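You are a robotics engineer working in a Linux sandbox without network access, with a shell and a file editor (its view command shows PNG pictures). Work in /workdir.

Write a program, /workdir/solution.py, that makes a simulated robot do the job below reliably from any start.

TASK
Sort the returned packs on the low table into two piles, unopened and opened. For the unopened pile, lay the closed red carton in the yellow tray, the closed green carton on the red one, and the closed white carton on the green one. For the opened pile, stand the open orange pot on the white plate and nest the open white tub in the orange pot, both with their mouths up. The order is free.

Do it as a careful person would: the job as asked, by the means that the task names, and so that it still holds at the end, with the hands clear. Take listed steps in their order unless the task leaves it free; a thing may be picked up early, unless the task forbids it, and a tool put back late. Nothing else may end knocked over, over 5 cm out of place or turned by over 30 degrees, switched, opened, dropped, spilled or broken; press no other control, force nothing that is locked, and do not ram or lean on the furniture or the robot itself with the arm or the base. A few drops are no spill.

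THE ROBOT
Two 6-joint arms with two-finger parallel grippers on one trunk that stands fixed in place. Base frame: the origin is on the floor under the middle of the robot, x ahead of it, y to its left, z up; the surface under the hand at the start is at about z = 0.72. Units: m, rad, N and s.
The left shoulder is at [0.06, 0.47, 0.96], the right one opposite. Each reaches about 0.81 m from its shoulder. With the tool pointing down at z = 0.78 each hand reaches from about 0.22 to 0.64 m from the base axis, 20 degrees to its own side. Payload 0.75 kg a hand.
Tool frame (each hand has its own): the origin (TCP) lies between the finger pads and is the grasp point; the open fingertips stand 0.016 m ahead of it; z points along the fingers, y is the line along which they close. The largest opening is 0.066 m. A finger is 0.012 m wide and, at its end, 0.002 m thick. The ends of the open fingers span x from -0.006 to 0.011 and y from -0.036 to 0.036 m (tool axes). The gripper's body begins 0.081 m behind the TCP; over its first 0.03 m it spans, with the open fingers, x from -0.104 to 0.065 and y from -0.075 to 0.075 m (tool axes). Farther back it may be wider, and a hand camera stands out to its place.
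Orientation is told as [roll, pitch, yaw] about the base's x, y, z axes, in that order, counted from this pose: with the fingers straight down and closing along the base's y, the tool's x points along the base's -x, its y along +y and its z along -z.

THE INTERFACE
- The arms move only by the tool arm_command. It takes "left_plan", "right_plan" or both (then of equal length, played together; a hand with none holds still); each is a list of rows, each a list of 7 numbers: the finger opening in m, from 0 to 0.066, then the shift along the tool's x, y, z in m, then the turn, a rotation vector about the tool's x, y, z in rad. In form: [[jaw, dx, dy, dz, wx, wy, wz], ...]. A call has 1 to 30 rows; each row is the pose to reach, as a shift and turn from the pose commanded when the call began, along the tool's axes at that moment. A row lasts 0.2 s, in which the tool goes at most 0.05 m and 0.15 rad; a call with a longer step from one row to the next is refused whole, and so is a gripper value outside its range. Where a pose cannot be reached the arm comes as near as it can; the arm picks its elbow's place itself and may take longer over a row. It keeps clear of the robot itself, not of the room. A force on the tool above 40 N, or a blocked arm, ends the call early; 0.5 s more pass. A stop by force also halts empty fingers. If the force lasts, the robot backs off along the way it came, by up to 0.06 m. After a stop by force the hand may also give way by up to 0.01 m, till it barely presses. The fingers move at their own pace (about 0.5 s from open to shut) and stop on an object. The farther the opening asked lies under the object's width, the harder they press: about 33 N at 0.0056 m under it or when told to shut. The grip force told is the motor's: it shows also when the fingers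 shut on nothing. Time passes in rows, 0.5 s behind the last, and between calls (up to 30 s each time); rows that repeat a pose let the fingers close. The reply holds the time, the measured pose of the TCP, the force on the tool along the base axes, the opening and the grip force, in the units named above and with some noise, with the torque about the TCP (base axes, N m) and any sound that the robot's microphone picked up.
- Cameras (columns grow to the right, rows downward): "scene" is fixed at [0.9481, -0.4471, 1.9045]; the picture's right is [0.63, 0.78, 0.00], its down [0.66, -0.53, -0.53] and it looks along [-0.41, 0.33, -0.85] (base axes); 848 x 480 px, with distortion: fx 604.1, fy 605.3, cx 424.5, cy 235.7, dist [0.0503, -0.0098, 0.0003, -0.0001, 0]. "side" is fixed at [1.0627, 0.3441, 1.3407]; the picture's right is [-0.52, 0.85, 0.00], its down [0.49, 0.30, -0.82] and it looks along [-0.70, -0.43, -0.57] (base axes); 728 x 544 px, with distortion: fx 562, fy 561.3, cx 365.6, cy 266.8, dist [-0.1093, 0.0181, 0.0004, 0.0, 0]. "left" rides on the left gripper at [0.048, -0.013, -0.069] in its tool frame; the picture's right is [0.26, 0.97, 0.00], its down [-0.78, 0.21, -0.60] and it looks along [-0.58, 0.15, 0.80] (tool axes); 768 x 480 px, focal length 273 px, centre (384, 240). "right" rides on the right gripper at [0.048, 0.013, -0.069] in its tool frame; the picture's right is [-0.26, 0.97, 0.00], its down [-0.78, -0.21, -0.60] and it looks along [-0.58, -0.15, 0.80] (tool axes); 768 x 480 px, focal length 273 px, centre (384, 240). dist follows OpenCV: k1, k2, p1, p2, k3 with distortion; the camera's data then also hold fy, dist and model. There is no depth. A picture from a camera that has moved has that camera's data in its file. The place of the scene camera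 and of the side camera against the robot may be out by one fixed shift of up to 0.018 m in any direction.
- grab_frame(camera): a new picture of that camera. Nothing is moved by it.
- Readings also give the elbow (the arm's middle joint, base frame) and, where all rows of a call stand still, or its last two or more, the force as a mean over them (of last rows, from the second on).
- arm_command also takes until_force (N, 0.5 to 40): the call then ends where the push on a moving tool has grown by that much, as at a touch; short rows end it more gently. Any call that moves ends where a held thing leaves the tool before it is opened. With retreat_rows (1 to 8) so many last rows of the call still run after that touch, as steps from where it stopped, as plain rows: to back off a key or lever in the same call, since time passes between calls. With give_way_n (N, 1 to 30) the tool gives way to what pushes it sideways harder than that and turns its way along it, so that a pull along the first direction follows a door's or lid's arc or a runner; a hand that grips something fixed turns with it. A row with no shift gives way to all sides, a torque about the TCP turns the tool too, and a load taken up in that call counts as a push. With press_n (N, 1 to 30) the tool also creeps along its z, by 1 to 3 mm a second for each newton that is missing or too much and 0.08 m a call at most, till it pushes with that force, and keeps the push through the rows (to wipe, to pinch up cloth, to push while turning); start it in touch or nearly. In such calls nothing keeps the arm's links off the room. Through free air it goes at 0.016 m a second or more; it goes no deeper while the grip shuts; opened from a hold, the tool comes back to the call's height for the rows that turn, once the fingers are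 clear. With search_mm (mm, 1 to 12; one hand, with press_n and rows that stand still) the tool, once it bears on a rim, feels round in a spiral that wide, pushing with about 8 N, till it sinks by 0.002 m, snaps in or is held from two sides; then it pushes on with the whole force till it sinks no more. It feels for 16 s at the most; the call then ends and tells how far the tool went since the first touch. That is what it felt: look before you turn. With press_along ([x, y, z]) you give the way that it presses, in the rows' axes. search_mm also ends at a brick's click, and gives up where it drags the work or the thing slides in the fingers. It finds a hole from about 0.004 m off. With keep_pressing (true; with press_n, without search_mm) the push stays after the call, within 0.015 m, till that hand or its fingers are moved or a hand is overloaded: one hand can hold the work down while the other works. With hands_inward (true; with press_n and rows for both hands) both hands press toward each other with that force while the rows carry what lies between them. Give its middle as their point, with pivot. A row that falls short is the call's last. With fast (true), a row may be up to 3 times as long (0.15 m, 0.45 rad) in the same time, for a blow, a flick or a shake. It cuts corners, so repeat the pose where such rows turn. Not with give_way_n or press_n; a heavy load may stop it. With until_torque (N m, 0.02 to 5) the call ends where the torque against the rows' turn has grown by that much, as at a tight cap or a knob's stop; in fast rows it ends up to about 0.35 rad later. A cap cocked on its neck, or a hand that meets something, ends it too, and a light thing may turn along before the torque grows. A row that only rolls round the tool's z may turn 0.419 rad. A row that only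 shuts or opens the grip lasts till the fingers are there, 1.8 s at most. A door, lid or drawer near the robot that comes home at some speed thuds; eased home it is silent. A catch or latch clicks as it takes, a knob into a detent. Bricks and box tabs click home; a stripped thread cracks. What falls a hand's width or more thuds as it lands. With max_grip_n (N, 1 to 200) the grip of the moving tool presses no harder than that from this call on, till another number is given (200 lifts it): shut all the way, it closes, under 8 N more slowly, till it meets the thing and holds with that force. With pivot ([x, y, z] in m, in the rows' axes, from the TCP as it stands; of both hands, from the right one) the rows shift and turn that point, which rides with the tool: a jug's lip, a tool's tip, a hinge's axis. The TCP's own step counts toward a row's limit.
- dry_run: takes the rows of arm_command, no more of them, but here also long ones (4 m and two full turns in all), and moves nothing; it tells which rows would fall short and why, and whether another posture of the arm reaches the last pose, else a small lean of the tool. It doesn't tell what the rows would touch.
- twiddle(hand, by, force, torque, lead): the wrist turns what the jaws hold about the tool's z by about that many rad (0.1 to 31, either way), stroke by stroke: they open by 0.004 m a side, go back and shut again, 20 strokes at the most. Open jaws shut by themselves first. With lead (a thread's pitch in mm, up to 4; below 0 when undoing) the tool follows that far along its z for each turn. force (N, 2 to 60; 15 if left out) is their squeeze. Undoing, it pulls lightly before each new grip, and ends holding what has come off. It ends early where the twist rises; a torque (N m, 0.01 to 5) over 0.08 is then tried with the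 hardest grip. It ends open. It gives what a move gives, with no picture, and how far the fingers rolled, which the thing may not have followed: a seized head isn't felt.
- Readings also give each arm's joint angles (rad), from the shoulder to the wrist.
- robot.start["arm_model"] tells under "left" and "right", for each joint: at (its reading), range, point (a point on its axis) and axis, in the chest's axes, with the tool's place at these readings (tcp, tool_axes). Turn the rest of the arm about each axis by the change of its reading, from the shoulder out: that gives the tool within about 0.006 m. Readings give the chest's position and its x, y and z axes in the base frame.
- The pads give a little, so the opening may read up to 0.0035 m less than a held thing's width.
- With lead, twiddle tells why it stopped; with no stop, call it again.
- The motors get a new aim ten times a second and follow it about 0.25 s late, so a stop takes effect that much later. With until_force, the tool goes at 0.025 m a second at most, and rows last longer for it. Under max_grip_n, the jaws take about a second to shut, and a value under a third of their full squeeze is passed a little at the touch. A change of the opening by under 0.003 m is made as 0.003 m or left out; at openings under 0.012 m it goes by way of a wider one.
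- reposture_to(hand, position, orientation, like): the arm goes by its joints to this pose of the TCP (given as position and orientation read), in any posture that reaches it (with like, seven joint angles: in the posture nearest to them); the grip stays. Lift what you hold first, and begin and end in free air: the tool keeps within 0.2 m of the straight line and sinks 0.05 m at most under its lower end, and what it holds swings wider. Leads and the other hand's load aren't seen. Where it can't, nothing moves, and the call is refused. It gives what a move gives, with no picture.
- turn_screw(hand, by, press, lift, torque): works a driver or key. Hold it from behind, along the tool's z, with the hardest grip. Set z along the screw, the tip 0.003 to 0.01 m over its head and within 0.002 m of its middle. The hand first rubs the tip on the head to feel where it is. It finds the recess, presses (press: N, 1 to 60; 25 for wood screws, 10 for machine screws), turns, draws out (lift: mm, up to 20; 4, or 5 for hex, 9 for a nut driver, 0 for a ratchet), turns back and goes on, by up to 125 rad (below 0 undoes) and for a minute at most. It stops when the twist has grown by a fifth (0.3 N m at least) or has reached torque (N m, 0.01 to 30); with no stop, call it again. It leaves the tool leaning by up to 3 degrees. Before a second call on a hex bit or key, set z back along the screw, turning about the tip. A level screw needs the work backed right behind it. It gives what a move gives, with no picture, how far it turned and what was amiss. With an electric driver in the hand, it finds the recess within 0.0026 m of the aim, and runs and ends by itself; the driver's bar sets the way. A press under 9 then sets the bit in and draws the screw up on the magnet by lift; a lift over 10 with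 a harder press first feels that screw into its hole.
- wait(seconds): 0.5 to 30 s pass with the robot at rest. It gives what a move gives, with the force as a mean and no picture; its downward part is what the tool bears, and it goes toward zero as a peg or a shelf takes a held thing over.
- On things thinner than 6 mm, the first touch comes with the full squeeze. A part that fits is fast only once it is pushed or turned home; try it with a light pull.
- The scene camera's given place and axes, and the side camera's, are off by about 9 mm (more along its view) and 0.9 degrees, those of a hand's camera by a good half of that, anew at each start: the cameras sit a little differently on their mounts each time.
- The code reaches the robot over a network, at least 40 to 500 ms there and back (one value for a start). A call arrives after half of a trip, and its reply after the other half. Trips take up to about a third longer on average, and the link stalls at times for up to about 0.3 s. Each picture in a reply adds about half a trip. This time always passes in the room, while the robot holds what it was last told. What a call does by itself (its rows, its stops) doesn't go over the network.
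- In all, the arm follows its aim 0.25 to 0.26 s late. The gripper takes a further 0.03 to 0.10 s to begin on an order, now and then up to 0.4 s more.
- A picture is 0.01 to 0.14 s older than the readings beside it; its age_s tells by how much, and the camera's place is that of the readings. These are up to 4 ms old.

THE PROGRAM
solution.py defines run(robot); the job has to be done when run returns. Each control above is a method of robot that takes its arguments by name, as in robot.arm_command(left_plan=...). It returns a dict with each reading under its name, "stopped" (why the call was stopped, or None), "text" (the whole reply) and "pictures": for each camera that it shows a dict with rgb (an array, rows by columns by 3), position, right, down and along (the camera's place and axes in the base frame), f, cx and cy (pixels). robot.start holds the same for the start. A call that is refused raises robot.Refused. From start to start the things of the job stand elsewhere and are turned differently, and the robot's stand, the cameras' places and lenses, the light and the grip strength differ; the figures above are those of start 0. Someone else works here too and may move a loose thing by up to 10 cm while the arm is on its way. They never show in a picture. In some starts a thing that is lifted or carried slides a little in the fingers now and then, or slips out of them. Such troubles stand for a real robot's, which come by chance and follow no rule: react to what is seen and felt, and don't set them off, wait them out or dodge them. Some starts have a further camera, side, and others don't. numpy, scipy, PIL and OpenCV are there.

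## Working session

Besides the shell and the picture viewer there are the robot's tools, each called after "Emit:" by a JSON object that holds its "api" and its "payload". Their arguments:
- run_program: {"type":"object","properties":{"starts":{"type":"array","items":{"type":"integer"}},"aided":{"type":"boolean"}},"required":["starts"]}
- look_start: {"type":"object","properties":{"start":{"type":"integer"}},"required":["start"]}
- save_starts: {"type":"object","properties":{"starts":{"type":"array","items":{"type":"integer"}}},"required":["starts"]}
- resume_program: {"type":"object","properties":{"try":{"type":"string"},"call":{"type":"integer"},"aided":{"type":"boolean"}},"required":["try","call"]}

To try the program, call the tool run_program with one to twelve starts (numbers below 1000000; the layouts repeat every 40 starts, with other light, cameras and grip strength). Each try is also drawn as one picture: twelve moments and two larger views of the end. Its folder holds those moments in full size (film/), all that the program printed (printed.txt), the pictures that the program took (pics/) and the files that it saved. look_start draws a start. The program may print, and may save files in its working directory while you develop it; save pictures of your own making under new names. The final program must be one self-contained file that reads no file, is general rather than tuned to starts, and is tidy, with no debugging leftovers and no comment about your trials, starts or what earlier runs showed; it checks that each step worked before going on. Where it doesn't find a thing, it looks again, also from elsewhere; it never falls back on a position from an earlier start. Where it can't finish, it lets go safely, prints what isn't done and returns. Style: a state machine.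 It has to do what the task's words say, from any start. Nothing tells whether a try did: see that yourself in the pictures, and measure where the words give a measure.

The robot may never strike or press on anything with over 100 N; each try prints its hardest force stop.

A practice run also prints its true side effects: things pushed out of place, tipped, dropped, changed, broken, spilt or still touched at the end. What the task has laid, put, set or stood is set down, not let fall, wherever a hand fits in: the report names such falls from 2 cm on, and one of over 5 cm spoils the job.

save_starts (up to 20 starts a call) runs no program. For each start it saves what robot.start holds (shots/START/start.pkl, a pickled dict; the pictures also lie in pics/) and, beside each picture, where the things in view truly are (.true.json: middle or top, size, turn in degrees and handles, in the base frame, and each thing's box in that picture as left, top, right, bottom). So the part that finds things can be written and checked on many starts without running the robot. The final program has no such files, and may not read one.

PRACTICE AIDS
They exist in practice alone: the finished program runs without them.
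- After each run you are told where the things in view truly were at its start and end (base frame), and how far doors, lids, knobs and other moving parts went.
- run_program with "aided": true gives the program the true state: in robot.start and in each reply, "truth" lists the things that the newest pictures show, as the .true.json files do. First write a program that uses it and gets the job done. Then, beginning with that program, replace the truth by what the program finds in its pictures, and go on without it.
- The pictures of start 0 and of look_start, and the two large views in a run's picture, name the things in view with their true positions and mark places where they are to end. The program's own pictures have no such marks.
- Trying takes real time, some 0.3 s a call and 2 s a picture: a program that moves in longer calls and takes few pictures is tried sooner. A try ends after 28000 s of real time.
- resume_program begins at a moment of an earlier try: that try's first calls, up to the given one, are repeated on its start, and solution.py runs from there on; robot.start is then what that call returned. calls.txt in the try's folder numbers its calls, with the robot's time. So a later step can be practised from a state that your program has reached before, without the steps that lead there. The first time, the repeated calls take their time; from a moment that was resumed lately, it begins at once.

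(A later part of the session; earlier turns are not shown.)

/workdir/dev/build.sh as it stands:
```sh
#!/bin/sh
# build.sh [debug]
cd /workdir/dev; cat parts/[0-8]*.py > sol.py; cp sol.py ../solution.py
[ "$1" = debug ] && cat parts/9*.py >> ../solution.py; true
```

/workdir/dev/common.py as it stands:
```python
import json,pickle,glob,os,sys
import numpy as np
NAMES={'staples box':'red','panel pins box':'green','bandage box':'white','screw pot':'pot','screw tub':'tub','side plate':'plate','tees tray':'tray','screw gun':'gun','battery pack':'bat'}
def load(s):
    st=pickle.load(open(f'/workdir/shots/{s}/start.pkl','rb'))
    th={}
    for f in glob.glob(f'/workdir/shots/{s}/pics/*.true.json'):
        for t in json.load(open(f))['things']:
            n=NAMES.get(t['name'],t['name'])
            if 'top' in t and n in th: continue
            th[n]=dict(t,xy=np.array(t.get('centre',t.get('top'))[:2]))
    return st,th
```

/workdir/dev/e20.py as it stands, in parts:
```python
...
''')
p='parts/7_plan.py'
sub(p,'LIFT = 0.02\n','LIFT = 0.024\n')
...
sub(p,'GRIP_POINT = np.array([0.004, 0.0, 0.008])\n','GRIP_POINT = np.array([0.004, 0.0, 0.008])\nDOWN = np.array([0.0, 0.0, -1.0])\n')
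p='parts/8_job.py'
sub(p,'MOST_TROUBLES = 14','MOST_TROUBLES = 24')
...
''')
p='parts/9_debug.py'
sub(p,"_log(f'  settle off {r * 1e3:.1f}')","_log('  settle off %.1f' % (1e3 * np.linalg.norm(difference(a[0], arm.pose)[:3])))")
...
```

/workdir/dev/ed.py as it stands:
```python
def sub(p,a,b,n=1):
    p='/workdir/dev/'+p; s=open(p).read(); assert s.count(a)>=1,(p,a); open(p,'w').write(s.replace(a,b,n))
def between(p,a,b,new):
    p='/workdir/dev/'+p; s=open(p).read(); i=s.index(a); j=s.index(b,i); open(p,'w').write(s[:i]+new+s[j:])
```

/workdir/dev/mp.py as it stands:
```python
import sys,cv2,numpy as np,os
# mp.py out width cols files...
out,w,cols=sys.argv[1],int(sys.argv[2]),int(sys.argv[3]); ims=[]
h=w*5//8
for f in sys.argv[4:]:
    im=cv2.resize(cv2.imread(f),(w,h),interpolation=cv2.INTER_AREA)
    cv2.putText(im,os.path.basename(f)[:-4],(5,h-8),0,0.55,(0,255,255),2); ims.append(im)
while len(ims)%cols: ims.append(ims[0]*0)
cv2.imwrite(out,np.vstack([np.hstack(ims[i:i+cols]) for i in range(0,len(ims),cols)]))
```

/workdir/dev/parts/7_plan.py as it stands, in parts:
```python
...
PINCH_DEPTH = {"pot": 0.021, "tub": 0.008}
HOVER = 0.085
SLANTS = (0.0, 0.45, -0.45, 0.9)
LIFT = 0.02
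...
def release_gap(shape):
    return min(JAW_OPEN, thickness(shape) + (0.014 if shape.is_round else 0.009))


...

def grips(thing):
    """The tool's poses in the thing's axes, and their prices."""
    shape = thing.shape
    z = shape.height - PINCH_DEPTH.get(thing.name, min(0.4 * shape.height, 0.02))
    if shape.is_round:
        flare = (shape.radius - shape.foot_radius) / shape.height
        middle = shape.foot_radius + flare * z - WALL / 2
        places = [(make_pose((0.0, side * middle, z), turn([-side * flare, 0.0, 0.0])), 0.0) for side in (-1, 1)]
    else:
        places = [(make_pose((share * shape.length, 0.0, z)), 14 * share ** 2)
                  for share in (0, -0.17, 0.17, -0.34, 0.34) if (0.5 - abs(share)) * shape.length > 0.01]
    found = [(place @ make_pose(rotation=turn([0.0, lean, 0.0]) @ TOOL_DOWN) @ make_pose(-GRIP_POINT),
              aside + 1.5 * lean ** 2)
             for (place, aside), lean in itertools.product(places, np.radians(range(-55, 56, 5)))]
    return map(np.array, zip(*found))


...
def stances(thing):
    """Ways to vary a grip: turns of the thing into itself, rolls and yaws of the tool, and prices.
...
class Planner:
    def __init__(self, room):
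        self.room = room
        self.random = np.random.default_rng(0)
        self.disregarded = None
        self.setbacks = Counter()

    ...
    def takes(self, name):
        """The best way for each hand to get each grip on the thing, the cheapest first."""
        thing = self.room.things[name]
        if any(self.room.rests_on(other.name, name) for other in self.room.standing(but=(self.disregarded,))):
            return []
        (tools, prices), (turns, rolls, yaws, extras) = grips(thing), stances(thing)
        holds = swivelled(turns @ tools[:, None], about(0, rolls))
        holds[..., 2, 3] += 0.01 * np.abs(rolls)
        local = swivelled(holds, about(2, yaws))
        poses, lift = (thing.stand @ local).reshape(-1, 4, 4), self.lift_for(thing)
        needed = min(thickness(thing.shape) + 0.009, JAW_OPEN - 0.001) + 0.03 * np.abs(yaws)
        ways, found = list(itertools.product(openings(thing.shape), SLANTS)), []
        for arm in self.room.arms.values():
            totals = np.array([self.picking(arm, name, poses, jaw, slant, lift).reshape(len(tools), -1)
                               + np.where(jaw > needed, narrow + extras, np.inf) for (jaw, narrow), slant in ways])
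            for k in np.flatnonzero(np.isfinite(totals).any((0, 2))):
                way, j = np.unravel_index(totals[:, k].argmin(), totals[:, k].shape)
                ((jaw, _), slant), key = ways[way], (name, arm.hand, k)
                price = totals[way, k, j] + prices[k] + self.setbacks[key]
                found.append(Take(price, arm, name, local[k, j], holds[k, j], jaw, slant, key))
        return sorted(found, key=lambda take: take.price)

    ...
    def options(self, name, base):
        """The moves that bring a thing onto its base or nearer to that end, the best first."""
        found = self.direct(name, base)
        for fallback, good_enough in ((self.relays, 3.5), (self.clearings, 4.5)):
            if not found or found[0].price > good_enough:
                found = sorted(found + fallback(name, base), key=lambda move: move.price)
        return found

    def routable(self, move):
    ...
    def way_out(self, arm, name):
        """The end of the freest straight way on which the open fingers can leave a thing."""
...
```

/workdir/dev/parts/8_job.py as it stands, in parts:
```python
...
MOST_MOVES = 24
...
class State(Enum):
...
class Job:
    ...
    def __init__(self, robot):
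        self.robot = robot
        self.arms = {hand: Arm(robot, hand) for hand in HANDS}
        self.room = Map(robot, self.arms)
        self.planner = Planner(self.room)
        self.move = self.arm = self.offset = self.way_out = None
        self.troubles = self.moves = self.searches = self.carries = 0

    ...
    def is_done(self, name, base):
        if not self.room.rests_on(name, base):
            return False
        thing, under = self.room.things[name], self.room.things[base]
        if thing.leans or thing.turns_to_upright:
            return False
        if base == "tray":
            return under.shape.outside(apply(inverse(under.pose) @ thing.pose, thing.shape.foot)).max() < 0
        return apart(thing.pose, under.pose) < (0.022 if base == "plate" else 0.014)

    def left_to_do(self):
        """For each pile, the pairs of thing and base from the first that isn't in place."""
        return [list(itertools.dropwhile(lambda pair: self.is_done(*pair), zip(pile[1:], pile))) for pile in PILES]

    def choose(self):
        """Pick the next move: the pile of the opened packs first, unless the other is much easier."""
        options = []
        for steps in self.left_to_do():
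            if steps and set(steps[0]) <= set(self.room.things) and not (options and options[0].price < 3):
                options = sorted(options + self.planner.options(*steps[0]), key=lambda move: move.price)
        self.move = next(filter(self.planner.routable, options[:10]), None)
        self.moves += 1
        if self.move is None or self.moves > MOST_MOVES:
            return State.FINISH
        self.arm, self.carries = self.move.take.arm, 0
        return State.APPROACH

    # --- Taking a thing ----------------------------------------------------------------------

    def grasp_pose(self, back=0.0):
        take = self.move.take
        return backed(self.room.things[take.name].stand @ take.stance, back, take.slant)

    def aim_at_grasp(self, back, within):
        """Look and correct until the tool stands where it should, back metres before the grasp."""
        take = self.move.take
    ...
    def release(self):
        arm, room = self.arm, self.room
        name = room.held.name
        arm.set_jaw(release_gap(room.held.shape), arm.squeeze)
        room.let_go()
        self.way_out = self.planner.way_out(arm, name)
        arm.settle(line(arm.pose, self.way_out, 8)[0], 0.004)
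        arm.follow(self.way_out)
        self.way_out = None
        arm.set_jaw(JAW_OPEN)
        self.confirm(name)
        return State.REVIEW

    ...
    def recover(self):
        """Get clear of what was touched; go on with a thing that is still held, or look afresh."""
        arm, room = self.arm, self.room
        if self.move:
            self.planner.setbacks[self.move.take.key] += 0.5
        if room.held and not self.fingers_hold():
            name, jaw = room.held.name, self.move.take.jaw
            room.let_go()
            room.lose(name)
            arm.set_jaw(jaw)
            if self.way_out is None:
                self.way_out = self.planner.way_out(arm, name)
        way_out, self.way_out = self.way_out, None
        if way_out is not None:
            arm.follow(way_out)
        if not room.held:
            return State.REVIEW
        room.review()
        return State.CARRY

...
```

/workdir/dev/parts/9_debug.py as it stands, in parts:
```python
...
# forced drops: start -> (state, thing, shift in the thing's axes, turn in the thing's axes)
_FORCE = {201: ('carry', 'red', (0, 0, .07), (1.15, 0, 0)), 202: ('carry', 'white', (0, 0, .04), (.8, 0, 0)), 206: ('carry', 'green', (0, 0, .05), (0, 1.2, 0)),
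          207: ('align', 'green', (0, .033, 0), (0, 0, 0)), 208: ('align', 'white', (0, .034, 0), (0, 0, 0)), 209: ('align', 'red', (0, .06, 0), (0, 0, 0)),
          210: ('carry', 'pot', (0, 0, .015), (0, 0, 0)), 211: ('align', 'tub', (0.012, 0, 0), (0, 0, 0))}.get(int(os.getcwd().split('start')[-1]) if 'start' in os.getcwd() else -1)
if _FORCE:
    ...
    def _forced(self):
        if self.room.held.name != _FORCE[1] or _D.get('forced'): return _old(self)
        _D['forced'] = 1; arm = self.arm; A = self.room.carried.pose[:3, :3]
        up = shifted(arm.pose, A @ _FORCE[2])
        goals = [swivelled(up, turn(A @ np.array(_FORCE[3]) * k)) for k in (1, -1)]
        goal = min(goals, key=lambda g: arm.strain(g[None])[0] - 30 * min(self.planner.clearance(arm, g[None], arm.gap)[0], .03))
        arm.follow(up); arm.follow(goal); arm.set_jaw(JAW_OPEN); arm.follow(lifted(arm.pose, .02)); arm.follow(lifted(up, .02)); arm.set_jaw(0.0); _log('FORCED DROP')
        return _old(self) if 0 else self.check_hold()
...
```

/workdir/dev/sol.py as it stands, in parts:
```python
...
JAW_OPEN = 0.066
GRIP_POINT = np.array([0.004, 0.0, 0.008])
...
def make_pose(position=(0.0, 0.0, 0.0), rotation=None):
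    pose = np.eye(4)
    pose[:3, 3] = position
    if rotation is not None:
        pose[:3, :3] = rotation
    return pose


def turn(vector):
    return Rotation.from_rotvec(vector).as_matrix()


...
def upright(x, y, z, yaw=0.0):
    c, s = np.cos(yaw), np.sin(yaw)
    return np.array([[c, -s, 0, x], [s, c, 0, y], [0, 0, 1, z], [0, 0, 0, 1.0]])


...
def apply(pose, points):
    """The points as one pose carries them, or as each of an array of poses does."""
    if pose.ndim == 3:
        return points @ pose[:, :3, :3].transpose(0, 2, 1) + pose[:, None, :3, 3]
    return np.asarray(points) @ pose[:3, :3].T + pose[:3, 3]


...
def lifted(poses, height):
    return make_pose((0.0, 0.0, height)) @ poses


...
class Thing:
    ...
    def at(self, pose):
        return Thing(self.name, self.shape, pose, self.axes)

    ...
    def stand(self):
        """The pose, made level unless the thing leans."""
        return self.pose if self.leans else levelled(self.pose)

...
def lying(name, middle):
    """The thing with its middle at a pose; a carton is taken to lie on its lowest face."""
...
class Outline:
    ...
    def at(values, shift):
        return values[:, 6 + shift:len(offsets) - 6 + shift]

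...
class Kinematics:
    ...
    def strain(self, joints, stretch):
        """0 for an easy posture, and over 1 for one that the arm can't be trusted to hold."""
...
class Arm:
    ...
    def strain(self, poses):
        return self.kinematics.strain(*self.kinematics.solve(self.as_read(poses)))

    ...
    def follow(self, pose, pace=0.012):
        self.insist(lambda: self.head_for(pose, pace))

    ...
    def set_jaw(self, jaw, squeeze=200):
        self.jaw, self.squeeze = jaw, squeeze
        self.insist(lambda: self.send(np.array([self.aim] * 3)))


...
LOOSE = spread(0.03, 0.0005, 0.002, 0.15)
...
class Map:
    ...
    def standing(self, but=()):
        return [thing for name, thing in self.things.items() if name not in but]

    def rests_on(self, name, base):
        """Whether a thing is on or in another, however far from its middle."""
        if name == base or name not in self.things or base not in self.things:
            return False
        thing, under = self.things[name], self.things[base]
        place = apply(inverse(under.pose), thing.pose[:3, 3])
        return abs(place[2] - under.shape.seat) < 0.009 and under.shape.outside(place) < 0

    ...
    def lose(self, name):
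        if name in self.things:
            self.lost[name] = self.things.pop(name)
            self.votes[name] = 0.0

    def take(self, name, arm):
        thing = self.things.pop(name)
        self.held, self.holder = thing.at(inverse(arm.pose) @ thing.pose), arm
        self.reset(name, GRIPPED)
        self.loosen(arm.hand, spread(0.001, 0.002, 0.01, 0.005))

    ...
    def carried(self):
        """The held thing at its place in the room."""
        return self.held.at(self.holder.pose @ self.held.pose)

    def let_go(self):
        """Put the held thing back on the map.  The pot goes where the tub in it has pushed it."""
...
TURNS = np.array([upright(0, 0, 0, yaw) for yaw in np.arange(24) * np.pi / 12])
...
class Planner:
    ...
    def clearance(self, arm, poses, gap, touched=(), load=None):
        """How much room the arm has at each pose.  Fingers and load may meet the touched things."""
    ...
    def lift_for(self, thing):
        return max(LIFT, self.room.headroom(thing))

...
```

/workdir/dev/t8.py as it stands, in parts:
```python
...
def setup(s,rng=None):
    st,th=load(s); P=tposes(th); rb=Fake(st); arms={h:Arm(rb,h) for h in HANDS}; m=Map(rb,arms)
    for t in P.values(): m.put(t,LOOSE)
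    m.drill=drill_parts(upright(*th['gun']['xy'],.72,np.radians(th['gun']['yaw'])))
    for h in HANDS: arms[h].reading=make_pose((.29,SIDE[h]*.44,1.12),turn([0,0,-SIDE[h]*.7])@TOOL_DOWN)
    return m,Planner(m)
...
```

```bash
cd /workdir/dev; cp -r parts parts_013; for s in 201 202 206 207 208 209; do echo == $s; grep -E "MOVE|FORCED|find|PUT|TROUBLE|LOSE" ../runs/013_start$s/log.txt | awk -F'[][ ]+' '$2>125' | sed 's/  */ /g; s/jaw.*price/p/' | cut -c1-150; done
```

```text
== 201
[134 187s] MOVE red->tray left lean 25 skew 0 at [ 0. 0. 18.] turns 0 votes 1.00 p 0.9/3.4
[162 240s] FORCED DROP
[162 240s] LOSE red
[170 250s] find red z0.720 tumbled False 1s 0.88 [334.8 171.1 735. ] h0.03 tilt 0
[170 250s] find red z0.760 tumbled False 0s None
[170 250s] find red z0.781 tumbled False 0s None
[170 250s] MOVE white->None left lean 15 skew 0 at [ 0. 0. 40.] turns 0 votes 1.00 p 0.5/4.9
[214 329s] MOVE red->tray left lean 30 skew 0 at [ 0. 0. 18.] turns 0 votes 0.28 p 0.6/3.0
[280 429s] MOVE green->red left lean 30 skew 0 at [ 0. -0. 24.] turns 0 votes 1.00 p 0.6/0.9
[337 508s] MOVE white->green left lean 30 skew 0 at [ 0. -0. 40.] turns 0 votes 1.00 p 0.5/0.7
== 202
[146 161s] MOVE red->tray right lean 10 skew 0 at [ 0. 0. 18.] turns 0 votes 1.00 p 0.2/0.3
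[211 241s] MOVE green->None left lean 35 skew 0 at [ 0. 0. 24.] turns 0 votes 1.00 p 0.9/2.2
[265 311s] MOVE green->red right lean 5 skew 0 at [ 0. 0. 24.] turns 0 votes 1.00 p 0.1/0.1
[318 375s] MOVE white->green left lean 40 skew 0 at [13.6 -0. 40. ] turns 0 votes 1.00 p 1.4/2.2
[345 416s] FORCED DROP
[345 416s] LOSE white
[353 424s] find white z0.720 tumbled False 1s 0.84 [494.2 15.1 750. ] h0.06 tilt 0
[353 424s] MOVE white->green left lean 45 skew 0 at [13.6 -0. 40. ] turns 0 votes 0.58 p 2.0/2.6
== 206
[157 195s] MOVE red->tray left lean 20 skew 0 at [ 0. 0. 18.] turns 0 votes 1.00 p 1.3/2.9
[225 285s] MOVE green->red left lean 25 skew 0 at [ 0. 0. 24.] turns 0 votes 1.00 p 0.3/0.6
[295 390s] MOVE white->green left lean 25 skew 0 at [ 0. 0. 40.] turns 0 votes 1.00 p 0.5/0.8
== 207
[146 212s] MOVE red->tray left lean 30 skew 0 at [ 0. 0. 18.] turns 0 votes 1.00 p 0.7/2.4
[214 320s] MOVE green->red left lean 35 skew 0 at [ 0. 0. 24.] turns 0 votes 1.00 p 0.7/1.0
[249 379s] FORCED DROP
[249 379s] LOSE green
[256 387s] LOSE red
[256 387s] find red z0.720 tumbled False 1s 0.76 [655.9 147.6 735. ] h0.03 tilt 0
[256 387s] find red z0.721 tumbled False 0s 0.76 [656.4 147.6 735.9] h0.03 tilt 0
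[256 387s] find red z0.781 tumbled False 0s None
[256 387s] find green z0.720 tumbled False 0s None
[256 387s] find green z0.721 tumbled False 0s None
[256 387s] find green z0.726 tumbled False 0s None
[256 387s] find green z0.781 tumbled False 0s None
[256 387s] find green z0.732 tumbled False 0s None
[256 387s] find green z0.761 tumbled False 0s None
[256 387s] find green z0.750 tumbled False 0s None
[256 387s] find green z0.720 tumbled True 3s 0.73 [626.2 103.7 745. ] h0.05 tilt 0
[256 387s] find green z0.721 tumbled True 4s 0.73 [626.7 103.7 745.9] h0.05 tilt 0
[256 387s] find green z0.726 tumbled True 0s None
[256 387s] find green z0.781 tumbled True 0s None
[256 387s] find green z0.732 tumbled True 0s None
[256 387s] find green z0.761 tumbled True 0s None
[256 387s] find green z0.750 tumbled True 2s None
[256 387s] PUT green top [0.5 0.9 0. ] turns 2
== 208
[143 237s] MOVE red->tray left lean 25 skew 0 at [ 0. 0. 18.] turns 0 votes 1.00 p 1.2/2.1
[210 368s] MOVE green->red left lean 30 skew 0 at [ 0. -0. 24.] turns 0 votes 1.00 p 0.6/0.6
[270 473s] MOVE white->green left lean 20 skew 0 at [ 0. -0. 40.] turns 0 votes 1.00 p 0.6/2.6
[302 533s] FORCED DROP
[302 533s] LOSE white
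[310 543s] find white z0.720 tumbled False 1s 0.83 [575.3 103.3 750. ] h0.06 tilt 0
[310 543s] find white z0.722 tumbled False 1s 0.83 [576.1 102.6 751.9] h0.06 tilt 0
[310 543s] find white z0.753 tumbled False 1s None
[310 543s] find white z0.793 tumbled False 0s None
[310 543s] MOVE white->None left lean 40 skew 0 at [ 0. -0. 40.] turns 2 votes 0.12 p 1.3/2.5
[347 616s] PUT white top [-0.5 -0.9 0. ] turns 1
[357 630s] MOVE white->None left lean 15 skew 0 at [ 0. 0. 60.] turns 1 votes 0.20 p 0.2/2.6
[388 690s] PUT white top [-0.5 -0.9 0. ] turns 1
[398 702s] MOVE white->None left lean 45 skew 0 at [ 0. 0. 60.] turns 1 votes 0.25 p 1.0/1.6
[442 784s] MOVE white->green left lean 30 skew 0 at [ 0. 0. 40.] turns 0 votes 0.31 p 0.7/0.8
== 209
[134 156s] MOVE red->tray left lean 31 skew 7 at [ 0. 0. 19.2] turns 0 votes 1.00 p 2.5/3.6
[167 218s] FORCED DROP
[167 218s] LOSE red
[174 226s] find red z0.720 tumbled False 0s None
[174 226s] find red z0.721 tumbled False 1s 0.77 [583.5 89.3 736.5] h0.03 tilt 0
[174 226s] find red z0.760 tumbled False 0s None
[174 226s] find red z0.726 tumbled False 0s None
[174 226s] find red z0.780 tumbled False 0s None
[174 226s] find red z0.732 tumbled False 0s None
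[174 226s] find red z0.761 tumbled False 0s None
[174 226s] MOVE green->red left lean 30 skew 0 at [-11.9 0. 24. ] turns 0 votes 1.00 p 1.0/1.3
[230 297s] MOVE white->green left lean 30 skew 0 at [ 0. 0. 40.] turns 0 votes 1.00 p 0.6/1.0
```

```bash
cd /workdir/dev; R=../runs/013_start207; ls $R | tail -12 | tr '\n' ' '; python mp.py /tmp/m.jpg 640 2 $(ls $R/dbg_*.jpg | tail -4); tail -8 $R/log.txt | cut -c1-200; awk -F'[][ ]+' '$2>=240 && $2<=262' ../runs/013_start206/log.txt | cut -c1-170
```

```text
dbg_079.jpg dbg_080.jpg dbg_081.jpg film film.png log.txt lost_256_green.pkl lost_256_red.pkl moves.pkl pics printed.txt solution.py [256 387s]   #78 scene: tra 0.83/1.0 pla 0.99/1.0 whi 0.96/1.0[-1,1,1] pot 0.72/0.9[-2,1,2] tub 0.74/0.7[0,1,1] red 0.85/1.0[-5,0,-4] gre 0.83/1.0[-5,1,-4]
[256 387s]   #79 side: tra 0.71/1.0 pla 0.98/1.0 whi 0.91/1.0[-1,1,1] pot 0.66/1.0[-2,2,2] tub 0.79/0.7[0,1,1] red 0.75/0.8[-5,1,-4] gre 0.57/0.8[-5,1,-4]
[256 387s]   #80 left: tra 0.81/0.8 pla 0.96/0.8 whi 0.96/0.7[-1,1,1] pot 0.78/0.8[-2,2,2] tub 0.91/0.6[-1,1,1] red 0.77/0.8[-4,1,-4] gre 0.62/0.8[-4,1,-4]
[256 387s]   #81 right: tra 0.67/1.0 pla 0.96/0.8 whi 0.92/1.0[-1,1,1] pot 0.76/0.8[-1,2,2] tub 0.82/0.6[-1,1,1] red 0.41/0.6[-5,1,-4] gre 0.42/0.7[-4,1,-4]
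[256 387s]   drill (array([348.5, 399.5]), 94)
[256 387s] CHOOSE (real 857) err [-0.3 -1.8  0.2 -1.4  4.1  7.7]
[256 387s] FINISH (real 869) err [-0.3 -1.8  0.2 -1.4  4.1  7.7]
[256 387s] END pot/plate [ 5.6 -0.8  8.1] tub/pot [ 0.3 -0.6  2.4] red/tray [ 33.8 -10.3   2.6] green/red [ 2.7 53.  -0.2] white/green [180.6 -46.9   0.6]
[242 322s]   feel short -0.2 left [ 0.6  0.2  0.4 -0.2 -0.2  0.2]
[243 322s]   #82 left: gre 0.89/0.9[-4,-6,0] pla 0.90/0.5[-5,-1,0] whi 0.84/0.3[-2,-5,0] tra 0.70/0.2[-3,-4,-1] pot 0.61/0.6[-3,-2,2] tub 0.36/0.6[-3,-3,1]
[244 325s]   jaw 0.000 gap 0.0489
[244 325s] LIFT (real 740) err [ 5.5  8.8 -5.   2.3  1.6  1.6]
[246 327s]   via [338.2  -8.4 771.1] off [-2.3  1.5 -1.5]
[247 327s]   #83 left: pla 0.90/0.4[-5,-2,0] whi 0.87/0.3[-2,-4,0] tra 0.73/0.3[-3,-4,-1] pot 0.58/0.4[-3,-2,2] tub 0.44/0.4[-3,-3,1] gre* 0.81/0.8[-3,-6,-1]
[247 327s]   held 0.81 gap 0.0489 vs plan [ 0.4  0.2 -1.   0.5  0.   0.2] tilt 0.8
[249 334s] REPLY ['left_position: [0.3253, 0.0031, 0.8432]', 'left_ft_force: [-8.0, 14.9, -0.5]', 'right_position: [0.3363, -0.3812, 1.1341]', 'right_ft_force: [0.7, -0.2
[250 335s] REPLY ['left_position: [0.3167, 0.0148, 0.8422]', 'left_ft_force: [9.9, -16.7, -2.5]', 'right_position: [0.3363, -0.3812, 1.1341]', 'right_ft_force: [0.0, -0.9
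[251 336s] RECOVER (real 769) err [ 2.7  7.1 -3.2  0.6  3.7 -0.9]
[252 336s]   #84 scene: pla 0.99/0.8[-4,-1,0] whi 0.89/1.0[-3,-4,0] tra 0.82/0.9[-2,-3,-1] pot 0.86/0.8[-3,-1,2] tub 0.88/0.6[-4,-2,1] red 0.84/1.0[-3,-3,-1] gre* 0.67/0.
[253 336s]   #85 side: pla 0.96/0.9[-4,-2,0] whi 0.79/0.9[-3,-4,0] tra 0.86/1.0[-2,-4,-1] pot 0.77/0.8[-3,-1,2] tub 0.76/0.7[-4,-2,1] red 0.88/1.0[-4,-2,-1] gre* 0.72/0.5
[254 336s]   #86 left: whi 0.75/0.4[-3,-4,0] gre* 0.92/0.8[-2,-4,-2]
[255 336s]   #87 right: pla 0.97/0.9[-4,-2,0] whi 0.81/0.8[-3,-4,0] tra 0.45/0.8[-2,-4,-1] pot 0.74/0.8[-3,-1,2] tub 0.72/0.7[-4,-2,1] red 0.76/0.9[-4,-3,-1]
[255 336s] CARRY (real 779) err [ 1.3  5.5  3.4  0.9  3.3 -1.1]
[256 336s]   #88 left: whi 0.78/0.4[-3,-4,0] gre* 0.92/0.8[-3,-4,-2]
[257 336s]   #89 scene: pla 0.97/0.8[-4,-2,0] whi 0.90/1.0[-3,-4,0] tra 0.82/0.9[-3,-4,-1] pot 0.85/0.8[-3,-1,2] tub 0.88/0.6[-4,-2,1] red 0.84/1.0[-4,-3,-1] gre* 0.67/0.
[258 343s] REPLY ['left_position: [0.3055, 0.0317, 0.8379]', 'left_ft_force: [-14.0, 20.2, 0.0]', 'right_position: [0.3363, -0.3812, 1.1341]', 'right_ft_force: [0.1, -0.5
[260 347s]   via [265.6  69.8 785.7] off [ 0.3 -0.2  0.2]
[261 350s]   via [449.8 145.2 836.4] off [-1.  -1.4  2.3]
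```

View /tmp/m.jpg

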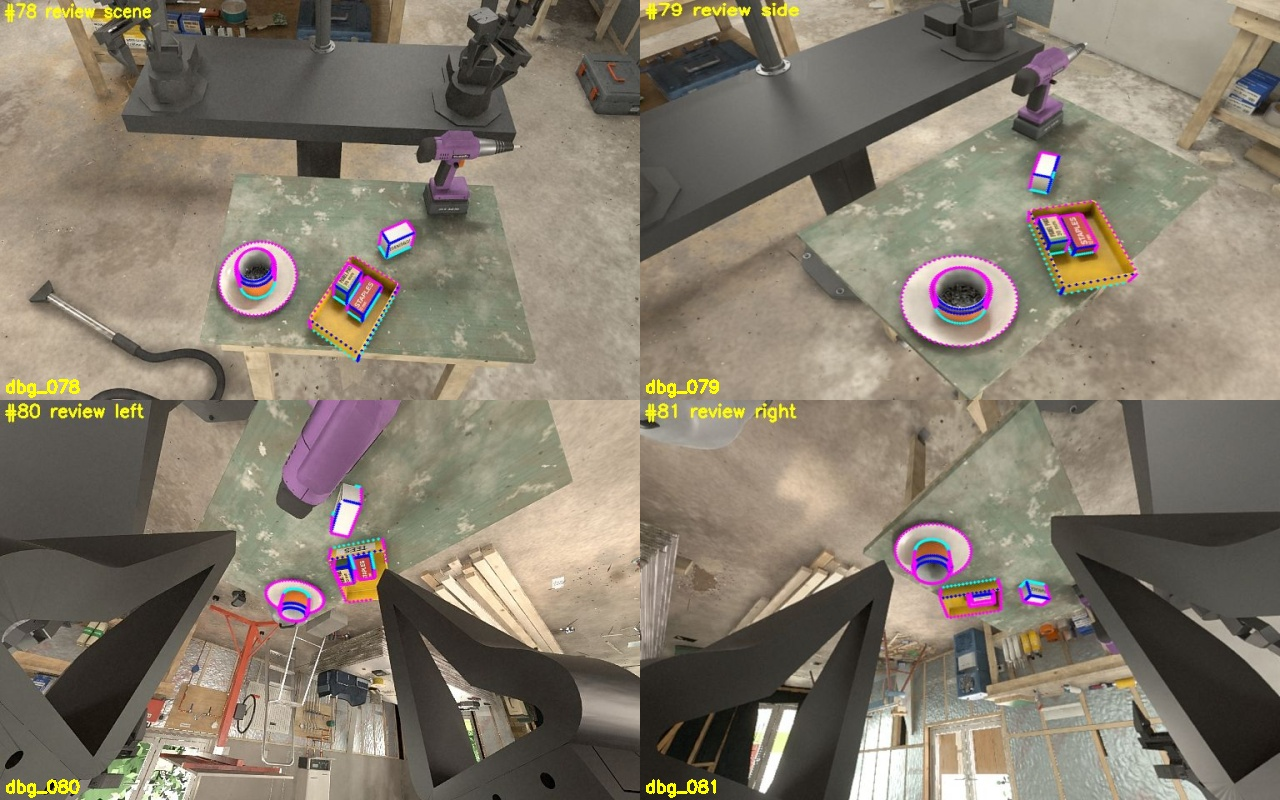

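```bash
cd /workdir/dev; export OMP_NUM_THREADS=1 OPENBLAS_NUM_THREADS=1; python - <<'E'
from ed import *
p='parts/7_plan.py'
sub(p,'''def grips(thing):
    """The tool's poses in the thing's axes, and their prices."""
    shape = thing.shape
    z = shape.height - PINCH_DEPTH.get(thing.name, min(0.4 * shape.height, 0.02))
''','''def grips(thing, shallow=False):
    """The tool's poses in the thing's axes, and their prices."""
    shape = thing.shape
    z = shape.height - (SHALLOW if shallow else PINCH_DEPTH.get(thing.name, min(0.4 * shape.height, 0.02)))
''')
sub(p,'HOVER = 0.085\n','SHALLOW = 0.005\nHOVER = 0.085\n')
sub(p,'grips(thing), stances(thing)','grips(thing, self.shallow), stances(thing)')
sub(p,'''        self.disregarded = None
        self.setbacks''','''        self.disregarded, self.shallow = None, False
        self.setbacks''')
E
./build.sh; cat > t24.py <<'E'
from t8 import *
m,pl=setup(7)
def put(n,x,y,z,yaw): m.put(m.things[n].at(upright(x,y,z,np.radians(yaw))),LOOSE)
put('red',.661,.147,.723,148); put('pot',.623,-.131,.726,0); put('tub',.623,-.131,.73,0)
m.put(lying('green',upright(.631,.103,.748,np.radians(-31))@make_pose(rotation=turn([-np.pi/2,0,0]))),LOOSE)
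for pl.shallow in (False,True):
    t=time.time(); print(len(pl.takes('green')),[round(k.price,1) for k in pl.takes('green')[:5]])
    o=pl.options('green','red'); print(len(o),[(x.take.name,x.base,round(x.price,1),pl.routable(x)) for x in o[:3]],time.time()-t)
E
python t24.py
```

```text
0 []
0 [] 5.399317026138306
0 []
0 [] 5.059351921081543
```

```bash
cd /workdir/dev; export OMP_NUM_THREADS=1 OPENBLAS_NUM_THREADS=1; sed -i '/^for pl.shallow/,$d' t24.py; cat >> t24.py <<'E'
g=m.things['green']; arm=m.arms['left']; np.set_printoptions(precision=3,suppress=True)
print([ (o.name) for o in m.standing() if m.rests_on(o.name,'green')], g.shape.width,g.shape.height)
for sh in (False,True):
  tools,prices=grips(g,sh)
  for spin in TURNS[::12]:
    P=g.stand@spin@tools; s=np.maximum(arm.strain(P),arm.strain(lifted(P,pl.lift_for(g))))
    for k in np.flatnonzero(s<1)[::2]:
        out=[]
        for name in ('tray','red'):
            pl.disregarded=name; out.append(pl.clearance(arm,P[k:k+1],.05,('green',))[0])
        pl.disregarded=None
        print(sh,np.degrees(np.arccos(-P[k,2,2])).round(),apply(tools[k],GRIP_POINT),s[k].round(2),np.array(out))
E
python t24.py | head -40
```

```text
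[] 0.05 0.04
```

```bash
cd /workdir/dev; export OMP_NUM_THREADS=1 OPENBLAS_NUM_THREADS=1; head -8 t24.py; head -5 dbg.py; python - <<'E'
from t8 import *
M=upright(.631,.103,.748,np.radians(-31))@make_pose(rotation=turn([-np.pi/2,0,0])); print(M)
g=lying('green',M); print(g.shape.width,g.shape.height,g.axes,g.pose)
E
```

```text
from t8 import *
m,pl=setup(7)
def put(n,x,y,z,yaw): m.put(m.things[n].at(upright(x,y,z,np.radians(yaw))),LOOSE)
put('red',.661,.147,.723,148); put('pot',.623,-.131,.726,0); put('tub',.623,-.131,.73,0)
m.put(lying('green',upright(.631,.103,.748,np.radians(-31))@make_pose(rotation=turn([-np.pi/2,0,0]))),LOOSE)
g=m.things['green']; arm=m.arms['left']; np.set_printoptions(precision=3,suppress=True)
print([ (o.name) for o in m.standing() if m.rests_on(o.name,'green')], g.shape.width,g.shape.height)
for sh in (False,True):
from common import *
from sol import *
np.set_printoptions(precision=1,suppress=True,linewidth=220)
R0=np.diag([-1.,1,-1])
def rpose(r,h): return make_pose(r[h+'_position'],Rotation.from_euler('xyz',r[h+'_orientation']).as_matrix()@R0)
[[ 0.9  0.   0.5  0.6]
 [-0.5  0.   0.9  0.1]
 [ 0.  -1.   0.   0.7]
 [ 0.   0.   0.   1. ]]
0.05 0.04 [[1. 0. 0.]
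 [0. 1. 0.]
 [0. 0. 1.]] [[ 0.9  0.   0.5  0.6]
 [-0.5  0.   0.9  0.1]
 [ 0.  -1.   0.   0.7]
 [ 0.   0.   0.   1. ]]
```

```bash
cd /workdir/dev; export OMP_NUM_THREADS=1 OPENBLAS_NUM_THREADS=1; cat dbg.py | sed -n 5,30p; python - <<'E'
import sol
print(sol.CARTONS, [w[2] for w in sol.LYING_WAYS])
from t8 import *
print(sol.CARTONS, lying.__module__)
E
```

```text
def rpose(r,h): return make_pose(r[h+'_position'],Rotation.from_euler('xyz',r[h+'_orientation']).as_matrix()@R0)
def tposes(th): return {n:Thing(n,SHAPES[n],upright(*th[n]['xy'],0.72,np.radians(th[n]['yaw']+(90 if n=='tray' else 0)))) for n in SHAPES if n in th}
def draw(view,poses,text='',k=1):
    im=(255*(view.rgb[:,:,::-1]/255)**0.75).astype(np.uint8).copy(); c=view.clear()<.5; im[c,0]=np.minimum(255,im[c,0].astype(int)+40)
    im=cv2.resize(im,None,fx=k,fy=k,interpolation=cv2.INTER_CUBIC)
    for n in poses:
        o=outline_of(view,n,poses)
        for u,kd in zip(o.pixels,o.kinds): cv2.circle(im,tuple((((u+.5)*k-.5)*16).astype(int)),16,[(255,0,255),(255,255,0),(255,0,0)][kd],-1,cv2.LINE_AA,4)
    cv2.putText(im,text,(5,im.shape[0]-8),0,0.7,(0,255,255),2); return im
def mont(ims,cols,w,out='/tmp/a.jpg'):
    ims=[cv2.resize(i,(w,w*5//8),interpolation=cv2.INTER_AREA) for i in ims]
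    while len(ims)%cols: ims.append(ims[0]*0)
    cv2.imwrite(out,np.vstack([np.hstack(ims[i:i+cols]) for i in range(0,len(ims),cols)]))
def mmdeg(d): return np.r_[d[:3]*1e3,np.degrees(d[3:])]
('red', 'green', 'white') [array([0., 0., 1.]), array([-0.,  0., -1.]), array([0., 1., 0.]), array([-0.,  1., -0.]), array([-1.,  0.,  0.]), array([ 1.,  0., -0.])]
('red', 'green', 'white') sol
```

```bash
cd /workdir/dev; export OMP_NUM_THREADS=1 OPENBLAS_NUM_THREADS=1; python - <<'E'
from ed import *
p='parts/1_shapes.py'
between(p,'FLIPPED = ','LEANING = ','''LYING_WAYS = [turn(np.pi / 2 * np.array(quarters)).round()
              for quarters in ((0, 0, 0), (0, 2, 0), (1, 0, 0), (-1, 0, 0), (0, 1, 0), (0, -1, 0))]
FLIPPED = np.array([-1, 1, -1])
''')
E
./build.sh; python t24.py | head -30; sed -i '/^for sh in/,$d' t24.py; cat >> t24.py <<'E'
for pl.shallow in (False,True):
    t=time.time(); print(len(pl.takes('green')),[round(k.price,1) for k in pl.takes('green')[:5]])
    o=pl.options('green','red'); print(len(o),[(x.take.name,x.base,round(x.price,1),pl.routable(x)) for x in o[:3]],time.time()-t)
E
python t24.py
```

```text
[] 0.04 0.05
False 40.0 [0.   0.   0.03] 0.7 [-0.001 -0.004]
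False 30.0 [0.   0.   0.03] 0.86 [-0.    -0.004]
False 35.0 [-0.012  0.     0.03 ] 0.57 [-0.    -0.004]
False 25.0 [-0.012  0.     0.03 ] 0.91 [ 0.001 -0.004]
False 40.0 [0.012 0.    0.03 ] 0.67 [-0.001 -0.004]
False 40.0 [-0.024  0.     0.03 ] 0.92 [-0.    -0.004]
False 30.0 [-0.024  0.     0.03 ] 0.6 [ 0.    -0.004]
False 20.0 [-0.024  0.     0.03 ] 0.97 [ 0.001 -0.004]
False 40.0 [0.024 0.    0.03 ] 0.8 [-0.001 -0.004]
True 40.0 [0.    0.    0.045] 0.65 [ 0.009 -0.004]
True 30.0 [0.    0.    0.045] 0.87 [ 0.009 -0.004]
True 35.0 [-0.012  0.     0.045] 0.57 [ 0.009 -0.004]
True 25.0 [-0.012  0.     0.045] 0.92 [ 0.009 -0.004]
True 40.0 [0.012 0.    0.045] 0.66 [ 0.008 -0.004]
True 30.0 [0.012 0.    0.045] 1.0 [ 0.008 -0.004]
True 35.0 [-0.024  0.     0.045] 0.48 [ 0.009 -0.004]
True 25.0 [-0.024  0.     0.045] 0.79 [ 0.009 -0.004]
True 45.0 [0.024 0.    0.045] 0.8 [ 0.008 -0.004]
True 35.0 [0.024 0.    0.045] 0.95 [ 0.008 -0.004]
[] 0.04 0.05
0 []
0 [] 11.902612686157227
54 [np.float64(5.0), np.float64(5.2), np.float64(5.4), np.float64(5.4), np.float64(5.6)]
51 [('green', None, np.float64(7.0), True), ('green', None, np.float64(7.7), True), ('white', None, np.float64(7.9), True)] 15.641534566879272
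```

```bash
cd /workdir/dev; export OMP_NUM_THREADS=1 OPENBLAS_NUM_THREADS=1; python - <<'E'
from ed import *
sub('parts/7_plan.py','SHALLOW = 0.005','SHALLOW = 0.006')
p='parts/8_job.py'
between(p,'    def choose(self):','    # --- Taking','''    def best_move(self):
        """The next move: on the pile of the opened packs first, unless the other is much easier."""
        options = []
        for steps in self.left_to_do():
            if steps and set(steps[0]) <= set(self.room.things) and not (options and options[0].price < 3):
                options = sorted(options + self.planner.options(*steps[0]), key=lambda move: move.price)
        return next(filter(self.planner.routable, options[:10]), None)

    def choose(self):
        """Pick a move, with a shallow grip if need be.  What fell into its place is set down anew if it can be."""
        self.moves += 1
        for self.planner.shallow in (False, True) if self.moves <= MOST_MOVES else ():
            self.move = self.best_move()
            if self.move:
                self.arm, self.carries = self.move.take.arm, 0
                return State.APPROACH
        fallen, self.fallen = self.fallen, set()
        return State.CHOOSE if fallen else State.FINISH

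''')
sub(p,'        if thing.leans or thing.turns_to_upright:','        if thing.leans or thing.turns_to_upright or name in self.fallen:')
sub(p,'        self.troubles = self.moves','        self.fallen = set()\n        self.troubles = self.moves')
sub(p,'''        room.let_go()
        self.way_out = self.planner.way_out(arm, name)
''','''        room.let_go()
        self.fallen.discard(name)
        self.way_out = self.planner.way_out(arm, name)
''')
sub(p,'''            name, jaw = room.held.name, self.move.take.jaw
            room.let_go()
            room.lose(name)
            arm.set_jaw(jaw)
''','''            name, height = room.held.name, room.carried.bottom
            room.let_go()
            if height - room.things[name].bottom > 0.015:
                self.fallen.add(name)
            room.lose(name)
            arm.set_jaw(self.move.take.jaw)
''')
p='parts/9_debug.py'
between(p,'_FORCE = {','.get(int(','''_FORCE = {207: ('align', 'green', (0, .033, 0), (0, 0, 0)), 210: ('carry', 'pot', (0, 0, .015), (0, 0, 0)), 211: ('align', 'tub', (0.0, 0, 0), (0, 0, 0)),
          212: ('align', 'red', (0, 0, 0), (0, 0, 0)), 213: ('align', 'green', (.05, 0, 0), (0, 0, 0)), 214: ('align', 'white', (0, .022, 0), (0, 0, 0)),
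          216: ('align', 'pot', (0, 0, 0), (0, 0, 0)), 218: ('align', 'white', (.043, 0, 0), (0, 0, 0)), 221: ('align', 'red', (0.07, 0, 0), (0, 0, 0))}''')
sub(p,"        arm.follow(up); arm.follow(goal); arm.set_jaw(JAW_OPEN); arm.follow(lifted(arm.pose, .02)); arm.follow(lifted(up, .02)); arm.set_jaw(0.0)","        arm.follow(up); arm.follow(goal); arm.set_jaw(release_gap(self.room.held.shape) + .004); arm.follow(lifted(up, .03)); arm.set_jaw(0.0)")
E
./build.sh debug
```

```text
(no output)
```

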